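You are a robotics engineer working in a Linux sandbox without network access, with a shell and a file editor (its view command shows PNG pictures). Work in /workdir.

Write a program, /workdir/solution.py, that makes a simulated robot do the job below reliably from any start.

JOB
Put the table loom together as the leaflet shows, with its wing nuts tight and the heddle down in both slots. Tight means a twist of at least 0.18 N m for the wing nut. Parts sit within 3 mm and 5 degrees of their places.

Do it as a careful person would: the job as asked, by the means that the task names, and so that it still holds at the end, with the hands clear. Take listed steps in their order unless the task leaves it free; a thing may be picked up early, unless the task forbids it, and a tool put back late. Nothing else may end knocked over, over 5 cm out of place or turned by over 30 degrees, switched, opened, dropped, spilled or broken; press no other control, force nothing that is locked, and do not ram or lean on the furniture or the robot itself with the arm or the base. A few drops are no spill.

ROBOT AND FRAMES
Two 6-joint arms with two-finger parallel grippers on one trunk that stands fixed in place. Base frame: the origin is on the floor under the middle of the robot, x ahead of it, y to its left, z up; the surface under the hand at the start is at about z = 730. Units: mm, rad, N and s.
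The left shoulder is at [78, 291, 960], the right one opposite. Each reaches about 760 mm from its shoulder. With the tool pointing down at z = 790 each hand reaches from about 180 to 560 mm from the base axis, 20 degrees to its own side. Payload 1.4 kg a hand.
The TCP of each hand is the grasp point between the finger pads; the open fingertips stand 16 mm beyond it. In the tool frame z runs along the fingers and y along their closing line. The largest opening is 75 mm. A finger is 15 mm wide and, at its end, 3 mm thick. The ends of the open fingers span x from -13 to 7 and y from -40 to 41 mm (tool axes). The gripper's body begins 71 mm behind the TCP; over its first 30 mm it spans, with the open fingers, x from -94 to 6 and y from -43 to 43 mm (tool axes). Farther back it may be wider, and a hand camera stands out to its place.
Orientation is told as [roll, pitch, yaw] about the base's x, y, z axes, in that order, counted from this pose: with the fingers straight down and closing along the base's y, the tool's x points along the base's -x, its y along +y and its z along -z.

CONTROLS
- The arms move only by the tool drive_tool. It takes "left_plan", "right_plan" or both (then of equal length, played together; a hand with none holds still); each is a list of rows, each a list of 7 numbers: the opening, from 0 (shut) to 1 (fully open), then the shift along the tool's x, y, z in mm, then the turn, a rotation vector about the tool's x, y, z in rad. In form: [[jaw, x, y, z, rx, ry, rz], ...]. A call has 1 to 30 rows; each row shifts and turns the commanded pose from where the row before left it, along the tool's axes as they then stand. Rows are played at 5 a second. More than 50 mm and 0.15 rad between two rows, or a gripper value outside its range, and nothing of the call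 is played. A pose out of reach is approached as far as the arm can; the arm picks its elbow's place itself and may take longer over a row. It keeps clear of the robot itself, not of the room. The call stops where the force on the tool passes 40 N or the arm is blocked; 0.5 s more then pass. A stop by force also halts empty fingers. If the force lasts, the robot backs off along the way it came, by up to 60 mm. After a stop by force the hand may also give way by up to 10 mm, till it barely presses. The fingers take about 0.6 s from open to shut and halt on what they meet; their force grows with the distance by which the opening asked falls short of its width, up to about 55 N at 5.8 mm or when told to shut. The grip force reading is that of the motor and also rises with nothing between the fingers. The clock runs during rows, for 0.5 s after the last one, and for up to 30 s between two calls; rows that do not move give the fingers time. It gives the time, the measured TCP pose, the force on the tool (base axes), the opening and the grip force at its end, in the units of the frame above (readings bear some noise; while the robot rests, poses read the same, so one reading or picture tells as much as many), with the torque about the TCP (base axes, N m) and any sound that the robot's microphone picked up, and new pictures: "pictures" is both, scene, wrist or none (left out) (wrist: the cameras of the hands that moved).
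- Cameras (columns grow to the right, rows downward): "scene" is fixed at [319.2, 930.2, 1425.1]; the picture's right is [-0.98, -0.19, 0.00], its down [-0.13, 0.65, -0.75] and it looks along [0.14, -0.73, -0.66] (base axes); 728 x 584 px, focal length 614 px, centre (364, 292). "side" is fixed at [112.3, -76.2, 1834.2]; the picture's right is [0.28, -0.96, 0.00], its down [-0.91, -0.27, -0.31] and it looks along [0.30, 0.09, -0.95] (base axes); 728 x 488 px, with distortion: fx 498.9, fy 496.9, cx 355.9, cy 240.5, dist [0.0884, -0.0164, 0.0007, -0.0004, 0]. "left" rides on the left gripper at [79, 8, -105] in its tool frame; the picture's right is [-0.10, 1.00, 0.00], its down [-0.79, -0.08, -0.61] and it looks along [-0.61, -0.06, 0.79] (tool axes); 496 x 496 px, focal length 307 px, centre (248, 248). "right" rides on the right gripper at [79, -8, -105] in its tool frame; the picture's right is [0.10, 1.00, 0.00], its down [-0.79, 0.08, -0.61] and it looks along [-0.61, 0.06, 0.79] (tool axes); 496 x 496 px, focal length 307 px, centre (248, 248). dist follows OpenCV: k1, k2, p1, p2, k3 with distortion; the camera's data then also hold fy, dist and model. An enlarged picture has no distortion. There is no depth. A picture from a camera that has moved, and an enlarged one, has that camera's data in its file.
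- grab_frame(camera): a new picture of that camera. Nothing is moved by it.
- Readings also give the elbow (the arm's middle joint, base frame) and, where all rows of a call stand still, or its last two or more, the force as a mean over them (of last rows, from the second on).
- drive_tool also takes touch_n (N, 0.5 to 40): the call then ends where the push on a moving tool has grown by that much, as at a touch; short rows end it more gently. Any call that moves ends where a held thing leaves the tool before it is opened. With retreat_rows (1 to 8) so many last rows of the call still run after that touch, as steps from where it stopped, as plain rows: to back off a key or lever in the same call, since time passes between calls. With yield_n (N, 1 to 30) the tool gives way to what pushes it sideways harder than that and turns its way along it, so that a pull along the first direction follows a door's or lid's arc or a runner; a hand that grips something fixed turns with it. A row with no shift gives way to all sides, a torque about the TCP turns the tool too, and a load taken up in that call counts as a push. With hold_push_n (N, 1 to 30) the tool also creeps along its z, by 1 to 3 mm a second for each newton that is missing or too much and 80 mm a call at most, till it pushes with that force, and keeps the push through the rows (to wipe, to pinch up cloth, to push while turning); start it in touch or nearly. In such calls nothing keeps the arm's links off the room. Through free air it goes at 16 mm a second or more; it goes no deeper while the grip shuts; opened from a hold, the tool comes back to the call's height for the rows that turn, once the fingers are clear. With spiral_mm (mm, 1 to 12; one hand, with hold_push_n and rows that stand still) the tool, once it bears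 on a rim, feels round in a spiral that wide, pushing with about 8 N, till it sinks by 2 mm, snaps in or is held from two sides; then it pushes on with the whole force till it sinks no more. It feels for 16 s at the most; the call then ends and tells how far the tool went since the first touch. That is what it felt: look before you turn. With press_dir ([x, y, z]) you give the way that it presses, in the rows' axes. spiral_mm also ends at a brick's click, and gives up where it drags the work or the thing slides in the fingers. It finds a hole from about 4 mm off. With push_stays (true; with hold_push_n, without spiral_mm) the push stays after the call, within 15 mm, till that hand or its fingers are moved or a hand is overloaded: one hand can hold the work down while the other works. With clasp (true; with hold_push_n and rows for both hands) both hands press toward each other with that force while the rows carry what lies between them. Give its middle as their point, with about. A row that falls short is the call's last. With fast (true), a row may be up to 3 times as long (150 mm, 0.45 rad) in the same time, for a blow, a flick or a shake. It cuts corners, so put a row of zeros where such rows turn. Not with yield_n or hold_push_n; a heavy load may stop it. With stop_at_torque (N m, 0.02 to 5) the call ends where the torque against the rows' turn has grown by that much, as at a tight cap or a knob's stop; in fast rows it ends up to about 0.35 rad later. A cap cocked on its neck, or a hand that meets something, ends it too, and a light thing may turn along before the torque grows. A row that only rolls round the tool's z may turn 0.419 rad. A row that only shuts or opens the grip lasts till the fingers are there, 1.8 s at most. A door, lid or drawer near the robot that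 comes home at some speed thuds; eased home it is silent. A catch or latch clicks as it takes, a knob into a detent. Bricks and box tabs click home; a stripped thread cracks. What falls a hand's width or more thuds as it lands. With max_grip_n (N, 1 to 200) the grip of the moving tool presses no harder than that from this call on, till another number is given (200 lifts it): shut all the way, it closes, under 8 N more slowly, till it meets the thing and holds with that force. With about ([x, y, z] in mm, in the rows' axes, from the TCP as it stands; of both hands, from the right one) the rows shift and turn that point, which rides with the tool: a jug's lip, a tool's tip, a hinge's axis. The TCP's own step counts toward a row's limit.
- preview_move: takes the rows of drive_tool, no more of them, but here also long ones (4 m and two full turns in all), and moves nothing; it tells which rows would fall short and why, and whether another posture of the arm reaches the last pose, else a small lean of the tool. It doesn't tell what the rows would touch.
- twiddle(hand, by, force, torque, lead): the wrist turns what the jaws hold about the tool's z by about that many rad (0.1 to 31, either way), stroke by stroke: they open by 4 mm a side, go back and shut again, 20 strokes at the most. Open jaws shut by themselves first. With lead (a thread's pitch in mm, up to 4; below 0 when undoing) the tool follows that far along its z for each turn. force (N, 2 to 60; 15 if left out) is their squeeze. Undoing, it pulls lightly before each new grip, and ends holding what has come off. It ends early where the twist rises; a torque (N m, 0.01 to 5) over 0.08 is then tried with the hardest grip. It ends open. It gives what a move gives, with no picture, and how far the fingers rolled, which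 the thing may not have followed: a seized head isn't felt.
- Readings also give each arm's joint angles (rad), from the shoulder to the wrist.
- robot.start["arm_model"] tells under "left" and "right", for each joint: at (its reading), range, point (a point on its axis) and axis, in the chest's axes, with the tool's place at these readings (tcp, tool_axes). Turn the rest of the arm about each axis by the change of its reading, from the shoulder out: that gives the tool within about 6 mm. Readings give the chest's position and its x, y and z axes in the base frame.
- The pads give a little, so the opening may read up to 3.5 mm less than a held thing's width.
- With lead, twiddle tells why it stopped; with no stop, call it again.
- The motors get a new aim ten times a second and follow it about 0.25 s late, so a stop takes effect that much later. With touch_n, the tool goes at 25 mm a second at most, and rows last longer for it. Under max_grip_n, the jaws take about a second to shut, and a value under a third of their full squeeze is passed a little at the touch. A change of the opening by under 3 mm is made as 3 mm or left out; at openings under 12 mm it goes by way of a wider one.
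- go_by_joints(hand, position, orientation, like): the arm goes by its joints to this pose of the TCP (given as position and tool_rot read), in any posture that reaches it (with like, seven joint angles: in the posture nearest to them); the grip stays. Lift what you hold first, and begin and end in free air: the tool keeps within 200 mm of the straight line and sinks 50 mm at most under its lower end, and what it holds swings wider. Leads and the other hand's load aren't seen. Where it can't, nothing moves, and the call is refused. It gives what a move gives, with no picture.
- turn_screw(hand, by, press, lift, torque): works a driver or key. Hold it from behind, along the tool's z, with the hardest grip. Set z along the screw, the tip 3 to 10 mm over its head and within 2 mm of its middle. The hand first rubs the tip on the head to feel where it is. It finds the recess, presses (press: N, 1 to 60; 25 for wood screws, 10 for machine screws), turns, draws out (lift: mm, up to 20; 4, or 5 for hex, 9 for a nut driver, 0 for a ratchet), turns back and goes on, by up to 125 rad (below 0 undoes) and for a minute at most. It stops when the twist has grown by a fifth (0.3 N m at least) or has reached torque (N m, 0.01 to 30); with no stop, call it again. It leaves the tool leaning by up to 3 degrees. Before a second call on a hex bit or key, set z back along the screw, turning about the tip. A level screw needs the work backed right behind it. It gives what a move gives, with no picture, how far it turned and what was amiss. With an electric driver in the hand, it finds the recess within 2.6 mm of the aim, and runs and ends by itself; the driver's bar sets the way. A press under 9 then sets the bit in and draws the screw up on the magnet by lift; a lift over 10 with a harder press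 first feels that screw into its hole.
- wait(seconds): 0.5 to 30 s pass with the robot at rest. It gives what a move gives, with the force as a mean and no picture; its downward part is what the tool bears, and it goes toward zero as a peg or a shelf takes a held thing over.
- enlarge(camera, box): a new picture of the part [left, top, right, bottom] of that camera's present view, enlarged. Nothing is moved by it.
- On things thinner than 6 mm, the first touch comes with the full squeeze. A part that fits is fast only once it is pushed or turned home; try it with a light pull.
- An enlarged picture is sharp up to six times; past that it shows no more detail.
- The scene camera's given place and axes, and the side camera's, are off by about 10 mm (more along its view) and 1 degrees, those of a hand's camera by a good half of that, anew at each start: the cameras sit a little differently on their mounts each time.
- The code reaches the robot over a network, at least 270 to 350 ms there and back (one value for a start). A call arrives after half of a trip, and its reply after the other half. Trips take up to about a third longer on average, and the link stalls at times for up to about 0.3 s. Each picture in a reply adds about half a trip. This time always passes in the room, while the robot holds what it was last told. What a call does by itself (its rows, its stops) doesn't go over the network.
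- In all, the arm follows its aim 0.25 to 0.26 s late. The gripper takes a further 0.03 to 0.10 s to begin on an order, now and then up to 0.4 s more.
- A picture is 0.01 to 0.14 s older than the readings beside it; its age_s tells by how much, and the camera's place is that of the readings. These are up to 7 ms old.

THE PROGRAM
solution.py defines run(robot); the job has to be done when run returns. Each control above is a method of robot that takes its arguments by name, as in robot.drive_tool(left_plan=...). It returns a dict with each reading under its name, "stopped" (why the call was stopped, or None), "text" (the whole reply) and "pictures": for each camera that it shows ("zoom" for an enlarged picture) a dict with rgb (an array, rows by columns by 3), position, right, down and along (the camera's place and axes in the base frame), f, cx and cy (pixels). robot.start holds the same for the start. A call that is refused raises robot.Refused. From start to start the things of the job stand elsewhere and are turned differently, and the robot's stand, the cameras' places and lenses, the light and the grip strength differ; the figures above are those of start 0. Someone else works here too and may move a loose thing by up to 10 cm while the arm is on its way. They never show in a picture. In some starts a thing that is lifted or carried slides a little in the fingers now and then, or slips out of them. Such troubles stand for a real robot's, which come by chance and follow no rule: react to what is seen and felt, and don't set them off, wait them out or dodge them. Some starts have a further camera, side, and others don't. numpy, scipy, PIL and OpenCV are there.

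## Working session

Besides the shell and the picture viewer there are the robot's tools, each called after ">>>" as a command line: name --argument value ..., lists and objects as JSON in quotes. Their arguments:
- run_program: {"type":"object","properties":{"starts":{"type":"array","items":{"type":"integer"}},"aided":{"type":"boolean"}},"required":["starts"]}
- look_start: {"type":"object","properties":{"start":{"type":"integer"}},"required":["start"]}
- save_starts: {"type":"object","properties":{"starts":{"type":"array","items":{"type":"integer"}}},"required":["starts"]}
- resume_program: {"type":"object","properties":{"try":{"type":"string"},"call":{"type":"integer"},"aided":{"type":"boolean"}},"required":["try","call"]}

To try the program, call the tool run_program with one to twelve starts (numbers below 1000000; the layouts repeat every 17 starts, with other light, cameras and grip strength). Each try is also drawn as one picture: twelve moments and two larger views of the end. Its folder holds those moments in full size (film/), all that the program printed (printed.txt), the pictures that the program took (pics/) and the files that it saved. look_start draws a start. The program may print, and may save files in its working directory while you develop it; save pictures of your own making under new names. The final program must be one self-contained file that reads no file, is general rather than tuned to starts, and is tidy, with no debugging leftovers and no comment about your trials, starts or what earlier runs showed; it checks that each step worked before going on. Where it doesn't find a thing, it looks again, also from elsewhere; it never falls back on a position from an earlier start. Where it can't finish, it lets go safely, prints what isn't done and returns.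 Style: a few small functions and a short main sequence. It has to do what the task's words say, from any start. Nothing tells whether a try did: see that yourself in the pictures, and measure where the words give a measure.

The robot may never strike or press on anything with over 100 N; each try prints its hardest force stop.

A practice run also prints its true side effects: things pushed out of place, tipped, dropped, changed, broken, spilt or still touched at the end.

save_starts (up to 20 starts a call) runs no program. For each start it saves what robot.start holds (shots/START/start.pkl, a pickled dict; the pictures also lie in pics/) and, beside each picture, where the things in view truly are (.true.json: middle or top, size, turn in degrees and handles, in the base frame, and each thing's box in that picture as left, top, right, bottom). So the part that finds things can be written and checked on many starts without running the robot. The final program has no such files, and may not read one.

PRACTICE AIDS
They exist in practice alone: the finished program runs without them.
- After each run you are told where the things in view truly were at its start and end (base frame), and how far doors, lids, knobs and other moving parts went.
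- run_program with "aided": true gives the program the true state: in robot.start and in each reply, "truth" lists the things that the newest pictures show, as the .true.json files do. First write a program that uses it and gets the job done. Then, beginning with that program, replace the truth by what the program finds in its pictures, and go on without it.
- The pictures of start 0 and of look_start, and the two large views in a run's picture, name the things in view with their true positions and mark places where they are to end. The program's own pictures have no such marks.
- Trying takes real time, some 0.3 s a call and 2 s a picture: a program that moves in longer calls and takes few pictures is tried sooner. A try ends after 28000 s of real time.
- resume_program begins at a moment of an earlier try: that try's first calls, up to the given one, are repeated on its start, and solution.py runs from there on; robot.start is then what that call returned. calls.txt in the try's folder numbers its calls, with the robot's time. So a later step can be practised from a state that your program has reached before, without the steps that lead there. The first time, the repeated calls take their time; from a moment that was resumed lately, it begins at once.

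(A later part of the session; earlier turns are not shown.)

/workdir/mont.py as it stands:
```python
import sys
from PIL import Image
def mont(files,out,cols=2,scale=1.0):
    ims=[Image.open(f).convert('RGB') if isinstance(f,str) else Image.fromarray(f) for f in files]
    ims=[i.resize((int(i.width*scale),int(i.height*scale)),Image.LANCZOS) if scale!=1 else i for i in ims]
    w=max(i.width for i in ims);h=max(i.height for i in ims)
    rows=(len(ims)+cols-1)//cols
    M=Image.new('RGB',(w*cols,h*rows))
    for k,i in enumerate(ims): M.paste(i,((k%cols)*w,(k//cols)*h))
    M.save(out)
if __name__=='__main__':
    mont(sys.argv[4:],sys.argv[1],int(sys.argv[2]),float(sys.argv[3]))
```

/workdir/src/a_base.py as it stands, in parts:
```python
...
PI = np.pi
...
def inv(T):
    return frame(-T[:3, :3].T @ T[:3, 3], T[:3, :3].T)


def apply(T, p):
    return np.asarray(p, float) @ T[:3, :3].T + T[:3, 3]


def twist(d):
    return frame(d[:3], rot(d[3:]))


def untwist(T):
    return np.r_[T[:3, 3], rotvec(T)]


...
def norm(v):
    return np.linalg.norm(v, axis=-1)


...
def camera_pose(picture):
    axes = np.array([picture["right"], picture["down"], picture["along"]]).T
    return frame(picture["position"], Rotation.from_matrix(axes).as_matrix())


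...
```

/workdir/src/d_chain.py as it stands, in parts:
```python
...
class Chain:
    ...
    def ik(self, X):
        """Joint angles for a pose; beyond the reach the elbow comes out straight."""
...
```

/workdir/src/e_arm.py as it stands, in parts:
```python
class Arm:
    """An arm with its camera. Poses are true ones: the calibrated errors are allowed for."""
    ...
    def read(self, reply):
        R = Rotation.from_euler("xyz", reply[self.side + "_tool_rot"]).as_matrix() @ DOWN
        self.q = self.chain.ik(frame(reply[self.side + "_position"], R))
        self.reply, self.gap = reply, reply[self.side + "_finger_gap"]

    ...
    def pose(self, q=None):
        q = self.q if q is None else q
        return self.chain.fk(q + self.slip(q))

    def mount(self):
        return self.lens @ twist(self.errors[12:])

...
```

>>> run_program --starts '[0,1,2,5,6,8,9,10,11,13,14,16]' --aided true

```text
start 0: the program ran to its end; ended at 94 s after 51 calls; force stops 0; side effects: none; picture: runs/010_start0/film.png
truly, at the start (base frame, mm): loom bed middle [427.0, 194.0, 770.0], turned -96.0 degrees; frame riser middle [474.0, 21.0, 737.0], turned 82.0 degrees; frame riser middle [318.0, -149.0, 737.0], turned 143.0 degrees; frame riser middle [478.0, -78.0, 737.0], turned -104.0 degrees; frame riser middle [400.0, -36.0, 737.0], turned -21.0 degrees; side rail middle [574.0, 489.0, 746.0], turned -81.0 degrees; side rail middle [568.0, 578.0, 746.0], turned -103.0 degrees; warp beam middle [563.0, 369.0, 741.0], turned -1.0 degrees; warp beam middle [482.0, 424.0, 741.0], turned 4.0 degrees; heddle block middle [411.0, 13.0, 751.0], turned 89.0 degrees; heddle block middle [531.0, -130.0, 751.0], turned -89.0 degrees; rigid heddle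 middle [634.0, 206.0, 772.0], turned -67.0 degrees; wound shuttle middle [383.0, -288.0, 739.0], turned -173.0 degrees; wing nut middle [619.0, 37.0, 739.0], turned 157.0 degrees; wing nut middle [755.0, -104.0, 739.0], turned 136.0 degrees; wing nut middle [385.0, -177.0, 739.0], turned -39.0 degrees
truly, at the end (base frame, mm): loom bed middle [427.0, 194.0, 770.0], turned -96.0 degrees; frame riser middle [474.0, 21.0, 737.0], turned 82.0 degrees; frame riser middle [318.0, -149.0, 737.0], turned 143.0 degrees; frame riser middle [478.0, -78.0, 737.0], turned -104.0 degrees; frame riser middle [400.0, -36.0, 737.0], turned -21.0 degrees; side rail middle [574.0, 489.0, 746.0], turned -81.0 degrees; side rail middle [568.0, 578.0, 746.0], turned -103.0 degrees; warp beam middle [563.0, 369.0, 741.0], turned -1.0 degrees; warp beam middle [482.0, 424.0, 741.0], turned 4.0 degrees; heddle block middle [411.0, 13.0, 751.0], turned 89.0 degrees; heddle block middle [531.0, -130.0, 751.0], turned -89.0 degrees; rigid heddle middle [634.0, 206.0, 772.0], turned -67.0 degrees; wound shuttle middle [383.0, -288.0, 739.0], turned -173.0 degrees; wing nut middle [619.0, 37.0, 739.0], turned 157.0 degrees; wing nut middle [755.0, -104.0, 739.0], turned 136.0 degrees; wing nut middle [385.0, -177.0, 739.0], turned -39.0 degrees
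none left 220 0.6
slack right 360 130 -0.0005829932272478633
none right 220 0.6

start 1: the program ran to its end; ended at 94 s after 50 calls; force stops 0; side effects: none; picture: runs/010_start1/film.png
truly, at the start (base frame, mm): loom bed middle [339.0, 69.0, 770.0], turned -16.0 degrees; frame riser middle [411.0, -158.0, 737.0], turned -62.0 degrees; frame riser middle [359.0, -117.0, 737.0], turned -27.0 degrees; frame riser middle [298.0, -141.0, 737.0], turned -138.0 degrees; frame riser middle [306.0, -360.0, 737.0], turned -72.0 degrees; side rail middle [332.0, 377.0, 746.0], turned 84.0 degrees; side rail middle [366.0, 479.0, 746.0], turned 66.0 degrees; warp beam middle [347.0, 267.0, 741.0], turned 1.0 degrees; warp beam middle [385.0, 316.0, 741.0], turned 3.0 degrees; heddle block middle [313.0, -254.0, 751.0], turned -61.0 degrees; heddle block middle [572.0, -3.0, 751.0], turned -26.0 degrees; rigid heddle middle [557.0, 154.0, 772.0], turned -79.0 degrees; wound shuttle middle [560.0, -278.0, 739.0], turned -91.0 degrees; wing nut middle [516.0, -131.0, 739.0], turned -16.0 degrees; wing nut middle [502.0, -311.0, 739.0], turned -76.0 degrees; wing nut middle [378.0, -410.0, 739.0], turned 122.0 degrees
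truly, at the end (base frame, mm): loom bed middle [339.0, 69.0, 770.0], turned -16.0 degrees; frame riser middle [411.0, -158.0, 737.0], turned -62.0 degrees; frame riser middle [359.0, -117.0, 737.0], turned -27.0 degrees; frame riser middle [298.0, -141.0, 737.0], turned -138.0 degrees; frame riser middle [306.0, -360.0, 737.0], turned -72.0 degrees; side rail middle [332.0, 377.0, 746.0], turned 84.0 degrees; side rail middle [366.0, 479.0, 746.0], turned 66.0 degrees; warp beam middle [347.0, 267.0, 741.0], turned 1.0 degrees; warp beam middle [385.0, 316.0, 741.0], turned 3.0 degrees; heddle block middle [313.0, -254.0, 751.0], turned -61.0 degrees; heddle block middle [572.0, -3.0, 751.0], turned -26.0 degrees; rigid heddle middle [557.0, 154.0, 772.0], turned -79.0 degrees; wound shuttle middle [560.0, -278.0, 739.0], turned -91.0 degrees; wing nut middle [516.0, -131.0, 739.0], turned -16.0 degrees; wing nut middle [502.0, -311.0, 739.0], turned -76.0 degrees; wing nut middle [378.0, -410.0, 739.0], turned 122.0 degrees
none left 220 0.6
slack right 360 130 -0.0008716394575647435
none right 220 0.6

start 2: the program ran to its end; ended at 97 s after 51 calls; force stops 0; side effects: none; picture: runs/010_start2/film.png
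truly, at the start (base frame, mm): loom bed middle [322.0, 173.0, 770.0], turned -5.0 degrees; frame riser middle [383.0, -45.0, 737.0], turned -23.0 degrees; frame riser middle [482.0, -211.0, 737.0], turned 137.0 degrees; frame riser middle [402.0, -237.0, 737.0], turned 150.0 degrees; frame riser middle [438.0, 3.0, 737.0], turned -73.0 degrees; side rail middle [307.0, 497.0, 746.0], turned -87.0 degrees; side rail middle [413.0, 589.0, 746.0], turned -63.0 degrees; warp beam middle [358.0, 378.0, 741.0], turned -178.0 degrees; warp beam middle [348.0, 445.0, 741.0], turned 0.0 degrees; heddle block middle [390.0, -130.0, 751.0], turned -165.0 degrees; heddle block middle [308.0, -22.0, 751.0], turned 102.0 degrees; rigid heddle middle [533.0, 147.0, 772.0], turned -101.0 degrees; wound shuttle middle [551.0, -76.0, 739.0], turned -75.0 degrees; wing nut middle [220.0, -15.0, 739.0], turned -149.0 degrees; wing nut middle [204.0, -159.0, 739.0], turned 37.0 degrees; wing nut middle [266.0, -277.0, 739.0], turned -89.0 degrees
truly, at the end (base frame, mm): loom bed middle [322.0, 173.0, 770.0], turned -5.0 degrees; frame riser middle [383.0, -45.0, 737.0], turned -23.0 degrees; frame riser middle [482.0, -211.0, 737.0], turned 137.0 degrees; frame riser middle [402.0, -237.0, 737.0], turned 150.0 degrees; frame riser middle [438.0, 3.0, 737.0], turned -73.0 degrees; side rail middle [307.0, 497.0, 746.0], turned -87.0 degrees; side rail middle [413.0, 589.0, 746.0], turned -63.0 degrees; warp beam middle [358.0, 378.0, 741.0], turned -178.0 degrees; warp beam middle [348.0, 445.0, 741.0], turned 0.0 degrees; heddle block middle [390.0, -130.0, 751.0], turned -165.0 degrees; heddle block middle [308.0, -22.0, 751.0], turned 102.0 degrees; rigid heddle middle [533.0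, 147.0, 772.0], turned -101.0 degrees; wound shuttle middle [551.0, -76.0, 739.0], turned -75.0 degrees; wing nut middle [220.0, -15.0, 739.0], turned -149.0 degrees; wing nut middle [204.0, -159.0, 739.0], turned 37.0 degrees; wing nut middle [266.0, -277.0, 739.0], turned -89.0 degrees
none left 220 0.6
slack right 360 130 -8.002738368650952e-06
none right 220 0.6

start 5: the program ran to its end; ended at 95 s after 50 calls; force stops 0; side effects: none; picture: runs/010_start5/film.png
truly, at the start (base frame, mm): loom bed middle [467.0, 0.0, 770.0], turned -89.0 degrees; frame riser middle [353.0, -341.0, 737.0], turned 180.0 degrees; frame riser middle [306.0, -256.0, 737.0], turned 13.0 degrees; frame riser middle [319.0, 56.0, 737.0], turned -107.0 degrees; frame riser middle [368.0, -198.0, 737.0], turned -86.0 degrees; side rail middle [462.0, 366.0, 746.0], turned -98.0 degrees; side rail middle [401.0, 440.0, 746.0], turned 96.0 degrees; warp beam middle [562.0, 194.0, 741.0], turned 6.0 degrees; warp beam middle [519.0, 291.0, 741.0], turned -2.0 degrees; heddle block middle [446.0, -193.0, 751.0], turned -86.0 degrees; heddle block middle [523.0, -296.0, 751.0], turned -129.0 degrees; rigid heddle middle [637.0, 22.0, 772.0], turned -82.0 degrees; wound shuttle middle [619.0, -227.0, 739.0], turned -92.0 degrees; wing nut middle [685.0, -340.0, 739.0], turned 57.0 degrees; wing nut middle [691.0, -231.0, 739.0], turned -3.0 degrees; wing nut middle [413.0, -282.0, 739.0], turned 147.0 degrees
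truly, at the end (base frame, mm): loom bed middle [467.0, 0.0, 770.0], turned -89.0 degrees; frame riser middle [353.0, -341.0, 737.0], turned 180.0 degrees; frame riser middle [306.0, -256.0, 737.0], turned 13.0 degrees; frame riser middle [319.0, 56.0, 737.0], turned -107.0 degrees; frame riser middle [368.0, -198.0, 737.0], turned -86.0 degrees; side rail middle [462.0, 366.0, 746.0], turned -98.0 degrees; side rail middle [401.0, 440.0, 746.0], turned 96.0 degrees; warp beam middle [562.0, 194.0, 741.0], turned 6.0 degrees; warp beam middle [519.0, 291.0, 741.0], turned -2.0 degrees; heddle block middle [446.0, -193.0, 751.0], turned -86.0 degrees; heddle block middle [523.0, -296.0, 751.0], turned -129.0 degrees; rigid heddle middle [637.0, 22.0, 772.0], turned -82.0 degrees; wound shuttle middle [619.0, -227.0, 739.0], turned -92.0 degrees; wing nut middle [685.0, -340.0, 739.0], turned 57.0 degrees; wing nut middle [691.0, -231.0, 739.0], turned -3.0 degrees; wing nut middle [413.0, -282.0, 739.0], turned 147.0 degrees
none left 220 0.6
slack right 360 130 0.00011898856468239849
none right 220 0.6

start 6: the program ran to its end; ended at 90 s after 50 calls; force stops 0; side effects: none; picture: runs/010_start6/film.png
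truly, at the start (base frame, mm): loom bed middle [476.0, 27.0, 770.0], turned -89.0 degrees; frame riser middle [376.0, -371.0, 737.0], turned -86.0 degrees; frame riser middle [642.0, -385.0, 737.0], turned -25.0 degrees; frame riser middle [327.0, -237.0, 737.0], turned -37.0 degrees; frame riser middle [644.0, -197.0, 737.0], turned 145.0 degrees; side rail middle [458.0, 298.0, 746.0], turned 91.0 degrees; side rail middle [442.0, 403.0, 746.0], turned -115.0 degrees; warp beam middle [417.0, 210.0, 741.0], turned -3.0 degrees; warp beam middle [646.0, 341.0, 741.0], turned -85.0 degrees; heddle block middle [366.0, -303.0, 751.0], turned 93.0 degrees; heddle block middle [377.0, -184.0, 751.0], turned -168.0 degrees; rigid heddle middle [672.0, 26.0, 772.0], turned -110.0 degrees; wound shuttle middle [494.0, -203.0, 739.0], turned 171.0 degrees; wing nut middle [610.0, -282.0, 739.0], turned 32.0 degrees; wing nut middle [652.0, -124.0, 739.0], turned 58.0 degrees; wing nut middle [315.0, -126.0, 739.0], turned 132.0 degrees
truly, at the end (base frame, mm): loom bed middle [476.0, 27.0, 770.0], turned -89.0 degrees; frame riser middle [376.0, -371.0, 737.0], turned -86.0 degrees; frame riser middle [642.0, -385.0, 737.0], turned -25.0 degrees; frame riser middle [327.0, -237.0, 737.0], turned -37.0 degrees; frame riser middle [644.0, -197.0, 737.0], turned 145.0 degrees; side rail middle [458.0, 298.0, 746.0], turned 91.0 degrees; side rail middle [442.0, 403.0, 746.0], turned -115.0 degrees; warp beam middle [417.0, 210.0, 741.0], turned -3.0 degrees; warp beam middle [646.0, 341.0, 741.0], turned -85.0 degrees; heddle block middle [366.0, -303.0, 751.0], turned 93.0 degrees; heddle block middle [377.0, -184.0, 751.0], turned -168.0 degrees; rigid heddle middle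 [672.0, 26.0, 772.0], turned -110.0 degrees; wound shuttle middle [494.0, -203.0, 739.0], turned 171.0 degrees; wing nut middle [610.0, -282.0, 739.0], turned 32.0 degrees; wing nut middle [652.0, -124.0, 739.0], turned 58.0 degrees; wing nut middle [315.0, -126.0, 739.0], turned 132.0 degrees
none left 220 0.6
slack right 360 130 -0.0008084258968519276
none right 220 0.6

start 8: the program ran to its end; ended at 97 s after 50 calls; force stops 0; side effects: none; picture: runs/010_start8/film.png
truly, at the start (base frame, mm): loom bed middle [346.0, 69.0, 770.0], turned -83.0 degrees; frame riser middle [338.0, -194.0, 737.0], turned -126.0 degrees; frame riser middle [614.0, -227.0, 737.0], turned 21.0 degrees; frame riser middle [246.0, -337.0, 737.0], turned -163.0 degrees; frame riser middle [291.0, -373.0, 737.0], turned -18.0 degrees; side rail middle [477.0, 388.0, 746.0], turned -79.0 degrees; side rail middle [468.0, 488.0, 746.0], turned -69.0 degrees; warp beam middle [321.0, 260.0, 741.0], turned -3.0 degrees; warp beam middle [360.0, 320.0, 741.0], turned -2.0 degrees; heddle block middle [697.0, -129.0, 751.0], turned 39.0 degrees; heddle block middle [400.0, -393.0, 751.0], turned -26.0 degrees; rigid heddle middle [539.0, 127.0, 772.0], turned -76.0 degrees; wound shuttle middle [397.0, -113.0, 739.0], turned -6.0 degrees; wing nut middle [562.0, -168.0, 739.0], turned -170.0 degrees; wing nut middle [518.0, -92.0, 739.0], turned 152.0 degrees; wing nut middle [263.0, -145.0, 739.0], turned -102.0 degrees
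truly, at the end (base frame, mm): loom bed middle [346.0, 69.0, 770.0], turned -83.0 degrees; frame riser middle [338.0, -194.0, 737.0], turned -126.0 degrees; frame riser middle [614.0, -227.0, 737.0], turned 21.0 degrees; frame riser middle [246.0, -337.0, 737.0], turned -163.0 degrees; frame riser middle [291.0, -373.0, 737.0], turned -18.0 degrees; side rail middle [477.0, 388.0, 746.0], turned -79.0 degrees; side rail middle [468.0, 488.0, 746.0], turned -69.0 degrees; warp beam middle [321.0, 260.0, 741.0], turned -3.0 degrees; warp beam middle [360.0, 320.0, 741.0], turned -2.0 degrees; heddle block middle [697.0, -129.0, 751.0], turned 39.0 degrees; heddle block middle [400.0, -393.0, 751.0], turned -26.0 degrees; rigid heddle middle [539.0, 127.0, 772.0], turned -76.0 degrees; wound shuttle middle [397.0, -113.0, 739.0], turned -6.0 degrees; wing nut middle [562.0, -168.0, 739.0], turned -170.0 degrees; wing nut middle [518.0, -92.0, 739.0], turned 152.0 degrees; wing nut middle [263.0, -145.0, 739.0], turned -102.0 degrees
none left 220 0.6
slack right 360 130 6.382538797589099e-05
none right 220 0.6

start 9: the program ran to its end; ended at 89 s after 50 calls; force stops 0; side effects: none; picture: runs/010_start9/film.png
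truly, at the start (base frame, mm): loom bed middle [453.0, 116.0, 770.0], turned 108.0 degrees; frame riser middle [387.0, -123.0, 737.0], turned -178.0 degrees; frame riser middle [723.0, -122.0, 737.0], turned -105.0 degrees; frame riser middle [422.0, -313.0, 737.0], turned -93.0 degrees; frame riser middle [463.0, -203.0, 737.0], turned 38.0 degrees; side rail middle [476.0, 440.0, 746.0], turned -86.0 degrees; side rail middle [474.0, 520.0, 746.0], turned -78.0 degrees; warp beam middle [479.0, 332.0, 741.0], turned 0.0 degrees; warp beam middle [553.0, 391.0, 741.0], turned 0.0 degrees; heddle block middle [372.0, -177.0, 751.0], turned 13.0 degrees; heddle block middle [536.0, -133.0, 751.0], turned -5.0 degrees; rigid heddle middle [673.0, 199.0, 772.0], turned -74.0 degrees; wound shuttle middle [638.0, -32.0, 739.0], turned 91.0 degrees; wing nut middle [503.0, -194.0, 739.0], turned 91.0 degrees; wing nut middle [478.0, -346.0, 739.0], turned 43.0 degrees; wing nut middle [478.0, -102.0, 739.0], turned -134.0 degrees
truly, at the end (base frame, mm): loom bed middle [453.0, 116.0, 770.0], turned 108.0 degrees; frame riser middle [387.0, -123.0, 737.0], turned -178.0 degrees; frame riser middle [723.0, -122.0, 737.0], turned -105.0 degrees; frame riser middle [422.0, -313.0, 737.0], turned -93.0 degrees; frame riser middle [463.0, -203.0, 737.0], turned 38.0 degrees; side rail middle [476.0, 440.0, 746.0], turned -86.0 degrees; side rail middle [474.0, 520.0, 746.0], turned -78.0 degrees; warp beam middle [479.0, 332.0, 741.0], turned 0.0 degrees; warp beam middle [553.0, 391.0, 741.0], turned 0.0 degrees; heddle block middle [372.0, -177.0, 751.0], turned 13.0 degrees; heddle block middle [536.0, -133.0, 751.0], turned -5.0 degrees; rigid heddle middle [673.0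, 199.0, 772.0], turned -74.0 degrees; wound shuttle middle [638.0, -32.0, 739.0], turned 91.0 degrees; wing nut middle [503.0, -194.0, 739.0], turned 91.0 degrees; wing nut middle [478.0, -346.0, 739.0], turned 43.0 degrees; wing nut middle [478.0, -102.0, 739.0], turned -134.0 degrees
none left 220 0.6
slack right 360 130 0.0009970851513845247
none right 220 0.6

start 10: the program ran to its end; ended at 90 s after 51 calls; force stops 0; side effects: none; picture: runs/010_start10/film.png
truly, at the start (base frame, mm): loom bed middle [420.0, 125.0, 770.0], turned -90.0 degrees; frame riser middle [509.0, -255.0, 737.0], turned 110.0 degrees; frame riser middle [313.0, -268.0, 737.0], turned 156.0 degrees; frame riser middle [266.0, 68.0, 737.0], turned -72.0 degrees; frame riser middle [454.0, -280.0, 737.0], turned -87.0 degrees; side rail middle [405.0, 431.0, 746.0], turned -89.0 degrees; side rail middle [378.0, 486.0, 746.0], turned -92.0 degrees; warp beam middle [409.0, 310.0, 741.0], turned -169.0 degrees; warp beam middle [384.0, 382.0, 741.0], turned 3.0 degrees; heddle block middle [662.0, -15.0, 751.0], turned 159.0 degrees; heddle block middle [306.0, -105.0, 751.0], turned -9.0 degrees; rigid heddle middle [583.0, 121.0, 772.0], turned -91.0 degrees; wound shuttle middle [577.0, -149.0, 739.0], turned -76.0 degrees; wing nut middle [258.0, 163.0, 739.0], turned -18.0 degrees; wing nut middle [669.0, 208.0, 739.0], turned -92.0 degrees; wing nut middle [385.0, -190.0, 739.0], turned 109.0 degrees
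truly, at the end (base frame, mm): loom bed middle [420.0, 125.0, 770.0], turned -90.0 degrees; frame riser middle [509.0, -255.0, 737.0], turned 110.0 degrees; frame riser middle [313.0, -268.0, 737.0], turned 156.0 degrees; frame riser middle [266.0, 68.0, 737.0], turned -72.0 degrees; frame riser middle [454.0, -280.0, 737.0], turned -87.0 degrees; side rail middle [405.0, 431.0, 746.0], turned -89.0 degrees; side rail middle [378.0, 486.0, 746.0], turned -92.0 degrees; warp beam middle [409.0, 310.0, 741.0], turned -169.0 degrees; warp beam middle [384.0, 382.0, 741.0], turned 3.0 degrees; heddle block middle [662.0, -15.0, 751.0], turned 159.0 degrees; heddle block middle [306.0, -105.0, 751.0], turned -9.0 degrees; rigid heddle middle [583.0, 121.0, 772.0], turned -91.0 degrees; wound shuttle middle [577.0, -149.0, 739.0], turned -76.0 degrees; wing nut middle [258.0, 163.0, 739.0], turned -18.0 degrees; wing nut middle [669.0, 208.0, 739.0], turned -92.0 degrees; wing nut middle [385.0, -190.0, 739.0], turned 109.0 degrees
none left 220 0.6
slack right 360 130 -0.0009331519889592688
none right 220 0.6

start 11: the program ran to its end; ended at 89 s after 50 calls; force stops 0; side effects: none; picture: runs/010_start11/film.png
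truly, at the start (base frame, mm): loom bed middle [453.0, -14.0, 770.0], turned 87.0 degrees; frame riser middle [476.0, -215.0, 737.0], turned -10.0 degrees; frame riser middle [445.0, -287.0, 737.0], turned 101.0 degrees; frame riser middle [345.0, -224.0, 737.0], turned 104.0 degrees; frame riser middle [363.0, -425.0, 737.0], turned 11.0 degrees; side rail middle [408.0, 297.0, 746.0], turned -82.0 degrees; side rail middle [640.0, 315.0, 746.0], turned -92.0 degrees; warp beam middle [475.0, 155.0, 741.0], turned -2.0 degrees; warp beam middle [472.0, 219.0, 741.0], turned -4.0 degrees; heddle block middle [604.0, -97.0, 751.0], turned 5.0 degrees; heddle block middle [451.0, -357.0, 751.0], turned -171.0 degrees; rigid heddle middle [659.0, 39.0, 772.0], turned -94.0 degrees; wound shuttle middle [642.0, -253.0, 739.0], turned -164.0 degrees; wing nut middle [301.0, -305.0, 739.0], turned 19.0 degrees; wing nut middle [394.0, -226.0, 739.0], turned 91.0 degrees; wing nut middle [386.0, -274.0, 739.0], turned -90.0 degrees
truly, at the end (base frame, mm): loom bed middle [453.0, -14.0, 770.0], turned 87.0 degrees; frame riser middle [476.0, -215.0, 737.0], turned -10.0 degrees; frame riser middle [445.0, -287.0, 737.0], turned 101.0 degrees; frame riser middle [345.0, -224.0, 737.0], turned 104.0 degrees; frame riser middle [363.0, -425.0, 737.0], turned 11.0 degrees; side rail middle [408.0, 297.0, 746.0], turned -82.0 degrees; side rail middle [640.0, 315.0, 746.0], turned -92.0 degrees; warp beam middle [475.0, 155.0, 741.0], turned -2.0 degrees; warp beam middle [472.0, 219.0, 741.0], turned -4.0 degrees; heddle block middle [604.0, -97.0, 751.0], turned 5.0 degrees; heddle block middle [451.0, -357.0, 751.0], turned -171.0 degrees; rigid heddle middle [659.0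, 39.0, 772.0], turned -94.0 degrees; wound shuttle middle [642.0, -253.0, 739.0], turned -164.0 degrees; wing nut middle [301.0, -305.0, 739.0], turned 19.0 degrees; wing nut middle [394.0, -226.0, 739.0], turned 91.0 degrees; wing nut middle [386.0, -274.0, 739.0], turned -90.0 degrees
none left 220 0.6
slack right 360 130 0.0002942588060121931
none right 220 0.6

start 13: the program ran to its end; ended at 90 s after 50 calls; force stops 0; side effects: none; picture: runs/010_start13/film.png
truly, at the start (base frame, mm): loom bed middle [522.0, 100.0, 770.0], turned -93.0 degrees; frame riser middle [492.0, -408.0, 737.0], turned 33.0 degrees; frame riser middle [452.0, -360.0, 737.0], turned -83.0 degrees; frame riser middle [373.0, 74.0, 737.0], turned -139.0 degrees; frame riser middle [794.0, -228.0, 737.0], turned 78.0 degrees; side rail middle [518.0, 391.0, 746.0], turned -87.0 degrees; side rail middle [613.0, 474.0, 746.0], turned -98.0 degrees; warp beam middle [558.0, 273.0, 741.0], turned -4.0 degrees; warp beam middle [531.0, 337.0, 741.0], turned -2.0 degrees; heddle block middle [489.0, -256.0, 751.0], turned 114.0 degrees; heddle block middle [504.0, -141.0, 751.0], turned -72.0 degrees; rigid heddle middle [689.0, 73.0, 772.0], turned -91.0 degrees; wound shuttle middle [644.0, -217.0, 739.0], turned -77.0 degrees; wing nut middle [371.0, -29.0, 739.0], turned -86.0 degrees; wing nut middle [442.0, -91.0, 739.0], turned 131.0 degrees; wing nut middle [418.0, -293.0, 739.0], turned -80.0 degrees
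truly, at the end (base frame, mm): loom bed middle [522.0, 100.0, 770.0], turned -93.0 degrees; frame riser middle [492.0, -408.0, 737.0], turned 33.0 degrees; frame riser middle [452.0, -360.0, 737.0], turned -83.0 degrees; frame riser middle [373.0, 74.0, 737.0], turned -139.0 degrees; frame riser middle [794.0, -228.0, 737.0], turned 78.0 degrees; side rail middle [518.0, 391.0, 746.0], turned -87.0 degrees; side rail middle [613.0, 474.0, 746.0], turned -98.0 degrees; warp beam middle [558.0, 273.0, 741.0], turned -4.0 degrees; warp beam middle [531.0, 337.0, 741.0], turned -2.0 degrees; heddle block middle [489.0, -256.0, 751.0], turned 114.0 degrees; heddle block middle [504.0, -141.0, 751.0], turned -72.0 degrees; rigid heddle middle [689.0, 73.0, 772.0], turned -91.0 degrees; wound shuttle middle [644.0, -217.0, 739.0], turned -77.0 degrees; wing nut middle [371.0, -29.0, 739.0], turned -86.0 degrees; wing nut middle [442.0, -91.0, 739.0], turned 131.0 degrees; wing nut middle [418.0, -293.0, 739.0], turned -80.0 degrees
none left 220 0.6
slack right 360 130 -0.0003520227916982144
none right 220 0.6

start 14: the program ran to its end; ended at 90 s after 50 calls; force stops 0; side effects: none; picture: runs/010_start14/film.png
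truly, at the start (base frame, mm): loom bed middle [470.0, 25.0, 770.0], turned -90.0 degrees; frame riser middle [561.0, -145.0, 737.0], turned -157.0 degrees; frame riser middle [420.0, -362.0, 737.0], turned 169.0 degrees; frame riser middle [324.0, -314.0, 737.0], turned -89.0 degrees; frame riser middle [459.0, -159.0, 737.0], turned 127.0 degrees; side rail middle [500.0, 328.0, 746.0], turned -93.0 degrees; side rail middle [484.0, 385.0, 746.0], turned -92.0 degrees; warp beam middle [502.0, 453.0, 741.0], turned 179.0 degrees; warp beam middle [553.0, 246.0, 741.0], turned -6.0 degrees; heddle block middle [394.0, -441.0, 751.0], turned -163.0 degrees; heddle block middle [449.0, -248.0, 751.0], turned -132.0 degrees; rigid heddle middle [653.0, 46.0, 772.0], turned -83.0 degrees; wound shuttle middle [591.0, -227.0, 739.0], turned -163.0 degrees; wing nut middle [321.0, 43.0, 739.0], turned -155.0 degrees; wing nut middle [717.0, -155.0, 739.0], turned -51.0 degrees; wing nut middle [365.0, -248.0, 739.0], turned -93.0 degrees
truly, at the end (base frame, mm): loom bed middle [470.0, 25.0, 770.0], turned -90.0 degrees; frame riser middle [561.0, -145.0, 737.0], turned -157.0 degrees; frame riser middle [420.0, -362.0, 737.0], turned 169.0 degrees; frame riser middle [324.0, -314.0, 737.0], turned -89.0 degrees; frame riser middle [459.0, -159.0, 737.0], turned 127.0 degrees; side rail middle [500.0, 328.0, 746.0], turned -93.0 degrees; side rail middle [484.0, 385.0, 746.0], turned -92.0 degrees; warp beam middle [502.0, 453.0, 741.0], turned 179.0 degrees; warp beam middle [553.0, 246.0, 741.0], turned -6.0 degrees; heddle block middle [394.0, -441.0, 751.0], turned -163.0 degrees; heddle block middle [449.0, -248.0, 751.0], turned -132.0 degrees; rigid heddle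 middle [653.0, 46.0, 772.0], turned -83.0 degrees; wound shuttle middle [591.0, -227.0, 739.0], turned -163.0 degrees; wing nut middle [321.0, 43.0, 739.0], turned -155.0 degrees; wing nut middle [717.0, -155.0, 739.0], turned -51.0 degrees; wing nut middle [365.0, -248.0, 739.0], turned -93.0 degrees
none left 220 0.6
slack right 360 130 -0.0011274122888773608
none right 220 0.6

start 16: the program ran to its end; ended at 93 s after 50 calls; force stops 0; side effects: none; picture: runs/010_start16/film.png
truly, at the start (base frame, mm): loom bed middle [345.0, 61.0, 770.0], turned 1.0 degrees; frame riser middle [537.0, -98.0, 737.0], turned -137.0 degrees; frame riser middle [263.0, -406.0, 737.0], turned 17.0 degrees; frame riser middle [205.0, -284.0, 737.0], turned 55.0 degrees; frame riser middle [400.0, -135.0, 737.0], turned -148.0 degrees; side rail middle [300.0, 329.0, 746.0], turned 94.0 degrees; side rail middle [523.0, 414.0, 746.0], turned -76.0 degrees; warp beam middle [353.0, 228.0, 741.0], turned -2.0 degrees; warp beam middle [370.0, 277.0, 741.0], turned 1.0 degrees; heddle block middle [611.0, 87.0, 751.0], turned -159.0 degrees; heddle block middle [218.0, -167.0, 751.0], turned -129.0 degrees; rigid heddle middle [534.0, 73.0, 772.0], turned -96.0 degrees; wound shuttle middle [538.0, -321.0, 739.0], turned -60.0 degrees; wing nut middle [429.0, -218.0, 739.0], turned -7.0 degrees; wing nut middle [360.0, -316.0, 739.0], turned 177.0 degrees; wing nut middle [382.0, -365.0, 739.0], turned 134.0 degrees
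truly, at the end (base frame, mm): loom bed middle [345.0, 61.0, 770.0], turned 1.0 degrees; frame riser middle [537.0, -98.0, 737.0], turned -137.0 degrees; frame riser middle [263.0, -406.0, 737.0], turned 17.0 degrees; frame riser middle [205.0, -284.0, 737.0], turned 55.0 degrees; frame riser middle [400.0, -135.0, 737.0], turned -148.0 degrees; side rail middle [300.0, 329.0, 746.0], turned 94.0 degrees; side rail middle [523.0, 414.0, 746.0], turned -76.0 degrees; warp beam middle [353.0, 228.0, 741.0], turned -2.0 degrees; warp beam middle [370.0, 277.0, 741.0], turned 1.0 degrees; heddle block middle [611.0, 87.0, 751.0], turned -159.0 degrees; heddle block middle [218.0, -167.0, 751.0], turned -129.0 degrees; rigid heddle middle [534.0, 73.0, 772.0], turned -96.0 degrees; wound shuttle middle [538.0, -321.0, 739.0], turned -60.0 degrees; wing nut middle [429.0, -218.0, 739.0], turned -7.0 degrees; wing nut middle [360.0, -316.0, 739.0], turned 177.0 degrees; wing nut middle [382.0, -365.0, 739.0], turned 134.0 degrees
none left 220 0.6
slack right 360 130 0.00010919123973662792
none right 220 0.6
```

```bash
cd /workdir/src && cat > b_shape.py <<'E'
# ---------------------------------------------------------------- shapes

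def box(x, y, z):
    return np.array(list(product(x, y, z)), float)


def prism(outline, axis, span):
    return np.array([np.insert(np.array(p, float), axis, s) for p in outline for s in span])


def lathe(profile, at=(0, 0), sides=16):
    angles = np.arange(sides) * 2 * PI / sides
    return np.array([(at[0] + r * np.cos(a), at[1] + r * np.sin(a), z) for r, z in profile for a in angles])


def peg(at, top):
    return lathe([(3, 1), (3, top - 2.5), (1.9, top)], at, 12)


def solid_edges(corners, step):
    """Face planes of a convex solid and points on its edges: place, direction, two normals, weight."""
    hull, rows = ConvexHull(corners), []
    normals = hull.equations[:, :3]
    for i, (triangle, neighbours) in enumerate(zip(hull.simplices, hull.neighbors)):
        for k, j in enumerate(neighbours):
            if j > i and normals[i] @ normals[j] < 0.9999:
                a, b = corners[np.delete(triangle, k)]
                length = norm(b - a)
                count = max(1, round(length / step))
                rows += [np.r_[a + (b - a) * (t + 0.5) / count, (b - a) / length, normals[i], normals[j],
                               min(1, length / step)] for t in range(count)]
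    return np.unique(hull.equations.round(4), axis=0), np.array(rows)


class Shape:
    """A union of convex solids. Holes add a rim to look for; plain solids only hide and collide."""

    def __init__(self, solids, holes=(), plain=(), step=3.0):
        self.solids = [*solids, *plain]
        self.planes, edges = zip(*(solid_edges(s, step) for s in self.solids))
        self.skin = np.vstack([e[:, :3] for e in edges])
        self.radius = norm(self.skin).max()
        rows = [self.uncovered(e, k) for k, e in enumerate(edges[:len(solids)])]
        angles = np.arange(16) * PI / 8
        c, s, o = np.cos(angles), np.sin(angles), np.zeros(16)
        rows += [np.c_[x + r * c, y + r * s, z + o, -s, c, o, o, o, o + 1, o, o, o - 1, o + 1] for x, y, z, r in holes]
        self.points, self.along, self.left, self.right, weight = np.split(np.vstack(rows), [3, 6, 9, 12], axis=1)
        self.weight, self.sharp = weight[:, 0], (self.left * self.right).sum(1) < 0.8

    def uncovered(self, e, own):
        for P in self.planes[:own] + self.planes[own + 1:]:
            depth = e[:, :3] @ P[:, :3].T + P[:, 3]
            parallel = np.maximum(e[:, 6:9] @ P[:, :3].T, e[:, 9:12] @ P[:, :3].T) > 0.9
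            flush = ((np.abs(depth) < 0.02) & parallel).any(1)
            e = e[depth.max(1) > np.where(flush, 0.02, -0.02)]
        return e

    def hides(self, eye, points, margin=0.0):
        ray = points - eye
        hit, end = np.zeros(len(points), bool), 1 - 1 / norm(ray)
        for P in self.planes:
            rate = ray @ P[:, :3].T
            t = (margin - P[:, :3] @ eye - P[:, 3]) / np.where(np.abs(rate) < 1e-9, 1e-9, rate)
            enter, leave = np.where(rate < 0, t, 0).max(1), np.where(rate >= 0, t, np.inf).min(1)
            hit |= enter < np.minimum(leave - 1e-3, end)
        return hit

    def distance(self, points, far=30.0):
        """Least distance of the points from this shape, at most far; negative inside."""
        best = far
        for corners, P in zip(self.solids, self.planes):
            near = points[((points > corners.min(0) - best) & (points < corners.max(0) + best)).all(1)]
            if len(near):
                best = min(best, (near @ P[:, :3].T + P[:, 3]).max(1).min())
        return best


def clearance(a, A, b, B):
    D = inv(A) @ B
    if norm(D[:3, 3]) > a.radius + b.radius + 30:
        return 30.0
    return min(a.distance(apply(D, b.skin)), b.distance(apply(inv(D), a.skin)))


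E
cat > c_vision.py <<'E'
# ---------------------------------------------------------------- fitting outlines

class View:
    """A picture from a hand camera, with the joint angles and finger gap it was taken at."""

    def __init__(self, arm, picture):
        self.arm, self.q, self.gap = arm, arm.q, arm.gap
        self.rgb, self.f = picture["rgb"], picture["f"]
        self.centre = np.array([picture["cx"], picture["cy"]]) - 0.5
        self.size = np.array(self.rgb.shape[1::-1])
        image = cv2.GaussianBlur(self.rgb.astype(np.float32), (0, 0), 0.9)
        self.level = cv2.GaussianBlur(image.mean(2), (0, 0), 2.5) + 12
        self.gx = cv2.Sobel(image, cv2.CV_32F, 1, 0, scale=0.125)
        self.gy = cv2.Sobel(image, cv2.CV_32F, 0, 1, scale=0.125)
        self.shares = None
        self.update()

    def update(self):
        self.tool = self.arm.pose(self.q)
        self.pose = self.tool @ self.arm.mount()

    def project(self, points):
        c = apply(inv(self.pose), points)
        return c[..., :2] / np.maximum(c[..., 2:], 1e-3) * self.f + self.centre


def outline(view, shape, T, others, rim_only=False):
    """Indices and weights of a shape's edge points that the view shows."""
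    eye = apply(inv(T), view.pose[:3, 3])
    a, b = (((eye - shape.points) * n).sum(1) > 0 for n in (shape.left, shape.right))
    u = view.project(apply(T, shape.points))
    shown = (a != b) | (a & shape.sharp & (not rim_only))
    i = np.flatnonzero(shown & (u > 3).all(1) & (u < view.size - 4).all(1))
    i = i[~shape.hides(eye, shape.points[i])]
    for other, X, margin in others:
        i = i[~other.hides(apply(inv(X), view.pose[:3, 3]), apply(inv(X) @ T, shape.points[i]), margin)]
    return i, (shape.weight * np.where(a != b, 1.0, 0.5))[i]


def linearise(view, shape, T, i, pivot):
    """Pixels and outward normals of edge points, and how they move with a twist about the pivot."""
    p = apply(T, shape.points[i])
    u = view.project(p)
    along = view.project(p + 0.1 * shape.along[i] @ T[:3, :3].T) - u
    out = view.project(p + 0.1 * (shape.left + shape.right)[i] @ T[:3, :3].T) - u
    n = along[:, ::-1] * (-1, 1) / (norm(along)[:, None] + 1e-12)
    n[(n * out).sum(1) < 0] *= -1
    local, steps = apply(inv(pivot), p), np.diag([1e-2] * 3 + [1e-4] * 3)
    J = [((view.project(apply(pivot @ twist(e), local)) - u) * n).sum(1) / e.sum() for e in steps]
    return u, n, np.array(J).T


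def scan(image, u, n, s):
    return cv2.remap(image, (u[:, None] + s[:, None] * n[:, None]).astype(np.float32), None,
                     cv2.INTER_CUBIC, borderMode=cv2.BORDER_REPLICATE)


def find_edges(view, u, n, reach):
    """Offset and strength of the best brightness edge across each point."""
    s = np.arange(-int(2.5 * reach) - 2, int(2.5 * reach) + 3)
    gx, gy, level = (scan(image, u, n, s) for image in (view.gx, view.gy, view.level))
    nx, ny = n[:, 0, None, None], n[:, 1, None, None]
    g, across = norm(gx * nx + gy * ny), norm(gy * nx - gx * ny)
    a, b, c = g[:, :-2], g[:, 1:-1], g[:, 2:]
    offset = s[1:-1] + 0.5 * (a - c) / np.minimum(a - 2 * b + c, -1e-6)
    strength = np.maximum(b - across[:, 1:-1], 0) / np.maximum(level[:, 1:-1], 12) * ((b >= a) & (b > c))
    w = strength ** 2 / (strength ** 2 + 0.04 ** 2)
    best = np.arange(len(u)), (w * np.sqrt(strength) / (1 + (offset / reach) ** 2)).argmax(1)
    return np.where(w[best] > 0, offset[best], 0), w[best]


def find_border(share, u, n, reach):
    """Offset and strength of the place where a colour ends, going outward across each point."""
    width = max(2, int(reach / 3))
    s = np.arange(-int(2 * reach) - width, int(2 * reach) + width + 1)
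    total = scan(share, u, n, s).cumsum(1)
    fall = (2 * total[:, width:-width] - total[:, :-2 * width] - total[:, 2 * width:]) / width
    offset = s[width:-width] + 0.5
    best = (fall / (1 + (offset / (2 * reach)) ** 2)).argmax(1)
    return offset[best], np.clip(fall[np.arange(len(u)), best], 0, 1)


def fit(views, shape, start, spread, pivot=None, others=(), reaches=(4, 3, 2, 1.5, 1.2, 1), colour=None):
    """Moves a shape onto its edges, or onto the border of its colour, in the views.

    spread says how far it may shift and turn about the pivot. Gives the pose, the share of
    the outline that was found, and the information matrix.
    """
    pivot, T = start if pivot is None else pivot, start
    for step, reach in enumerate(reaches):
        if step % 3 == 0:
            shown = [outline(v, shape, T, [*others, *hand_of(v, shape)], colour is not None) for v in views]
        H = np.diag(np.asarray(spread, float) ** -2)
        pull, found, total = -H @ untwist(inv(pivot) @ T @ inv(start) @ pivot), 0, 10
        for view, (i, weight) in zip(views, shown):
            if len(i):
                u, n, J = linearise(view, shape, T, i, pivot)
                offset, w = find_border(view.share(colour), u, n, reach) if colour else find_edges(view, u, n, reach)
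                w = w * weight / (1 + (offset / reach) ** 2) ** 2
                H, pull = H + (J.T * w) @ J / reach ** 2, pull + (J.T * w) @ offset / reach ** 2
                found, total = found + w.sum(), total + weight.sum()
        T = pivot @ twist(np.linalg.solve(H, pull)) @ inv(pivot) @ T
    return T, found / total, H


E
cat > ../dev/lib.py <<'E'
import sys,glob,pickle,time,inspect,os
sys.path.insert(0,'/workdir')
for _f in sorted(glob.glob('/workdir/src/[a-y]_*.py')): exec(open(_f).read())
from mont import mont
from scipy.spatial import cKDTree
np.set_printoptions(precision=2,suppress=True,linewidth=200)
class Fake:
    def __init__(s,start): s.start=start
def things(st):
    t=st['truth']; return t['things'] if isinstance(t,dict) else t
def load(path):
    D=pickle.load(open(path,'rb')); rb=Fake(D['start']); arms={s:Arm(rb,s) for s in('left','right')}; views=[]
    for l in D['log']:
        a=arms[l['side']]; a.q=a.chain.ik(camera_pose(l['pic'])@inv(a.lens)); a.gap=l['gap']; v=View(a,l['pic']); v.kind=l.get('kind'); views.append(v)
    return D,arms,views
def draw(view,items,others=(),scale=1):
    img=cv2.resize(view.rgb,None,fx=scale,fy=scale,interpolation=cv2.INTER_CUBIC)
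    for k,(shape,T) in enumerate(items):
        i,w=outline(view,shape,T,[*others,*hand_of(view,shape)])
        for u in (view.project(apply(T,shape.points[i]))+0.5)*scale-0.5:
            cv2.circle(img,tuple(np.rint(u*8).astype(int)),6,[(0,255,0),(255,0,255),(0,255,255)][k%3],-1,cv2.LINE_AA,3)
    return img
def refine(build,obs,free,rounds=4,fixed={},psig=1.5):
    P={k:v.default for k,v in inspect.signature(build).parameters.items()}; P.update(fixed)
    for rd in range(rounds):
        cache={}
        def shapes(kw):
            key=str(kw)
            if key not in cache:
                S=build(**{**P,**kw}); Ds=[]
                for k in free:
                    S2=build(**{**P,**kw,k:P[k]+0.02})
                    d,j=cKDTree(np.c_[S2.points,np.abs(S2.along)*3]).query(np.c_[S.points,np.abs(S.along)*3])
                    D=S2.points[j]-S.points; D-=S.along*(D*S.along).sum(1)[:,None]; D[norm(D)>0.1]=0
                    Ds.append(D/0.02)
                cache[key]=S,np.array(Ds)
            return cache[key]
        n=len(free); HH=np.eye(n)/psig**2; gg=np.zeros(n); qs=[]
        for o in obs:
            S,Ds=shapes(o.get('kw',{})); T0=o['T']; piv=o.get('pivot',T0); oth=o.get('others',())
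            T,q,_=fit(o['views'],S,o.get('Tf',T0),o['sigma'],piv,oth,reaches=o.get('first',(8,6,4,3,2,1.5)) if rd==0 else (3,2,1.5))
            o['Tf']=T; o['S']=S; o['q']=q; qs.append(q)
            H=np.zeros((6+n,6+n)); g=np.zeros(6+n); sg=np.array(o['sigma'],float)
            H[:6,:6]=np.diag(sg**-2); g[:6]=-H[:6,:6]@untwist(inv(piv)@T@inv(T0)@piv)
            for v in o['views']:
                i,w0=outline(v,S,T,[*oth,*hand_of(v,S)])
                if not len(i): continue
                u,nn,J=linearise(v,S,T,i,piv); reach=3 if rd<rounds-2 else 1.5
                off,w=find_edges(v,u,nn,reach); w=w*w0/(1+(off/reach)**2)**2*o.get('w',1)
                Jp=np.stack([((v.project(apply(T,S.points[i]+0.01*D[i]))-u)*nn).sum(1)/0.01 for D in Ds],1)
                A=np.c_[J,Jp]; H+=(A.T*w)@A; g+=(A.T*w)@off
            K=np.linalg.solve(H[:6,:6],H[:6,6:]).T
            HH+=H[6:,6:]-K@H[:6,6:]; gg+=g[6:]-K@g[:6]
        d=np.linalg.solve(HH,gg)
        for k,x in zip(free,d): P[k]=round(float(P[k]+x),2)
    print('q',np.round(np.mean(qs),3),', '.join(f'{k}={P[k]}' for k in free))
    return P
E
cd .. && python3 - <<'E'
import pickle
from mont import mont
L=pickle.load(open('runs/008_start1/log.pkl','rb'))
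print([l['gap'] for l in L])
D=pickle.load(open('runs/010_start1/log.pkl','rb'))
mont([L[k]['pics'][1]['rgb'] for k in (0,1,2,3)]+[l['pic']['rgb'] for l in D['log'] if l['kind']=='fingers'],'tmp/a.png',3,0.9)
E
```

```text
[0.0, 22.0, 45.1, 74.9, 0.0, 22.0, 45.1, 74.9]
```

View /workdir/tmp/a.png

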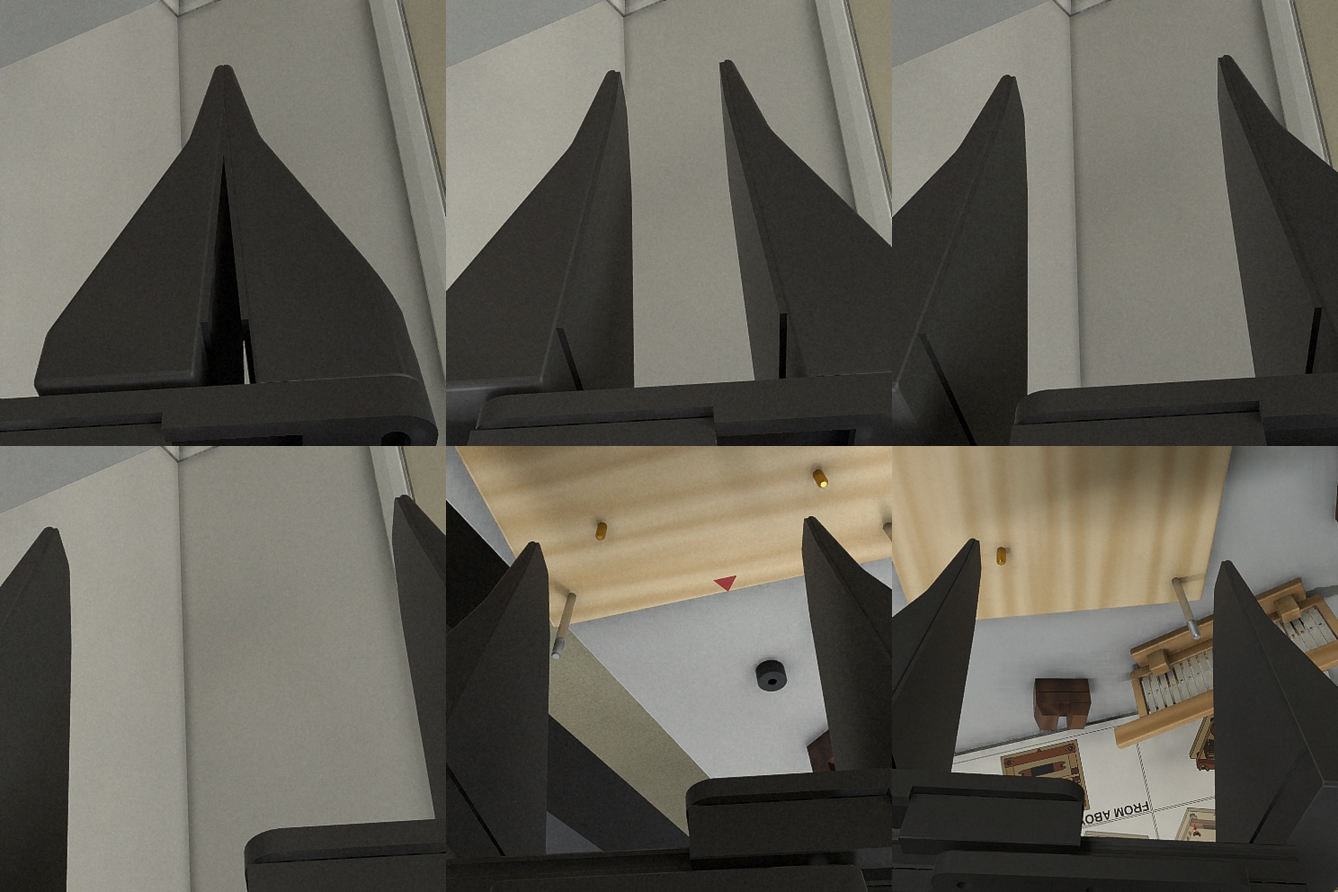

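```bash
cd /workdir && cat > dev/h1.py <<'E'
exec(open('/workdir/dev/lib.py').read())
def hand_of(v,s): return []
def fing(gap=75,dx=0,dz=0,xf=4,xb=-3,zt=17,t0=2.5,xk=-11,zk=10,z1=-7,xf1=6.5,t1=6,xb1=-24,z2=-47,xf2=10,xo2=9,t2=19,xb2=-53,r1=0.0,r2=1.5):
    out=[]
    for s in(-1,1):
        mid=[(xf1,r1,z1),(xf1-0.5,t1,z1),(xb1,r1,z1),(xb1+4,t1*0.8,z1)]
        tip=[(xf,0,zt),(xf-0.3,t0,zt),(xb,0,zt),(xb,t0,zt),(xk,0,zk)]+mid
        body=mid+[(xf2,r2,z2),(xo2,t2,z2),(xb2,r2,z2),(xb2+8,t2*0.8,z2)]
        out+=[np.array([(x+dx,s*(gap/2+t),z+dz) for x,t,z in b]) for b in(tip,body)]
    return Shape(out,step=1.5,plain=[box((-94,9),(-75,75),(-80,z2+dz+1))])
obs=[]
def mk(a,p,gap):
    a.gap=gap; v=View(a,p); v.pose=a.lens.copy(); return v
for f in sorted(glob.glob('/workdir/shots/*/start.pkl')):
    st=pickle.load(open(f,'rb'))
    for side in('left','right'):
        a=Arm(Fake(st),side); v=mk(a,st['pictures'][side],75)
        obs.append(dict(views=[v],T=np.eye(4),sigma=[3,3,5,.007,.007,.007],pivot=v.pose,first=(10,8,6,4,3,2,1.5)))
n0=len(obs)
for f in glob.glob('/workdir/runs/008_*/log.pkl'):
    st=pickle.load(open('/workdir/shots/%s/start.pkl'%f.split('start')[1].split('/')[0],'rb'))
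    for l in pickle.load(open(f,'rb')):
        a=Arm(Fake(st),l['side']); vs=[mk(a,p,l['gap']) for p in l['pics']]
        obs.append(dict(views=vs,T=np.eye(4),sigma=[3,3,5,.007,.007,.007],pivot=vs[0].pose,kw=dict(gap=l['gap']),first=(20,14,10,8,6,4,3,2,1.5)))
free='dx dz xf xb t0 xk zk z1 xf1 t1 xb1 z2 xf2 xo2 t2 xb2 r1 r2'.split()
P=refine(fing,obs,free,rounds=8,psig=2)
E=np.array([untwist(inv(o['pivot'])@o['Tf']@o['pivot']) for o in obs])*[1,1,1,57,57,57]
print(E[:n0].mean(0),E[:n0].std(0),np.sort([o['q'] for o in obs])[:8]); 
print(np.c_[[o['Tf'][:3,3] for o in obs[n0:]],[o['q'] for o in obs[n0:]]])
print('tcp shift',np.mean([o['Tf'][:3,3] for o in obs[:n0]],0),np.std([o['Tf'][:3,3] for o in obs[:n0]],0))
mont([draw(o['views'][-1],[(o['S'],o['Tf'])]) for o in obs[n0:n0+4]+obs[:2]],'/workdir/tmp/a.png',3,1)
E
time python3 dev/h1.py
```

```text
q 0.724 dx=-2.55, dz=-1.3, xf=7.19, xb=-3.58, t0=2.94, xk=-15.97, zk=3.22, z1=-10.58, xf1=8.2, t1=7.36, xb1=-26.4, z2=-43.83, xf2=10.58, xo2=8.63, t2=20.43, xb2=-52.55, r1=0.4, r2=1.46
[-0.49  0.5  -1.41  0.15 -0.17  0.01] [2.39 3.05 6.63 0.47 0.57 0.38] [0.2  0.21 0.23 0.31 0.41 0.42 0.42 0.45]
[[ -8.6   -0.23  -1.39   0.68]
 [ -0.87   0.6   -8.78   0.76]
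 [ -1.2    0.58  -8.17   0.79]
 [ -1.06   0.44  -8.28   0.81]
 [ -7.98   3.04  11.14   0.64]
 [ -0.11   1.97   2.4    0.8 ]
 [ -0.41   1.95   2.93   0.79]
 [ -0.26   2.05   2.84   0.76]
 [ -1.52   0.23  10.53   0.67]
 [  6.29   1.     0.84   0.79]
 [  5.73   0.97   1.91   0.83]
 [  5.93   0.85   1.65   0.8 ]
 [-12.88  -3.45  17.3    0.65]
 [ -4.32  -3.91   7.71   0.79]
 [ -4.97  -3.89   8.85   0.79]
 [ -4.84  -4.01   8.77   0.79]]
tcp shift [ 0.76 -0.9  -1.22] [4.13 2.42 6.25]
real	0m34.130s
user	0m31.765s
sys	0m0.544s
```

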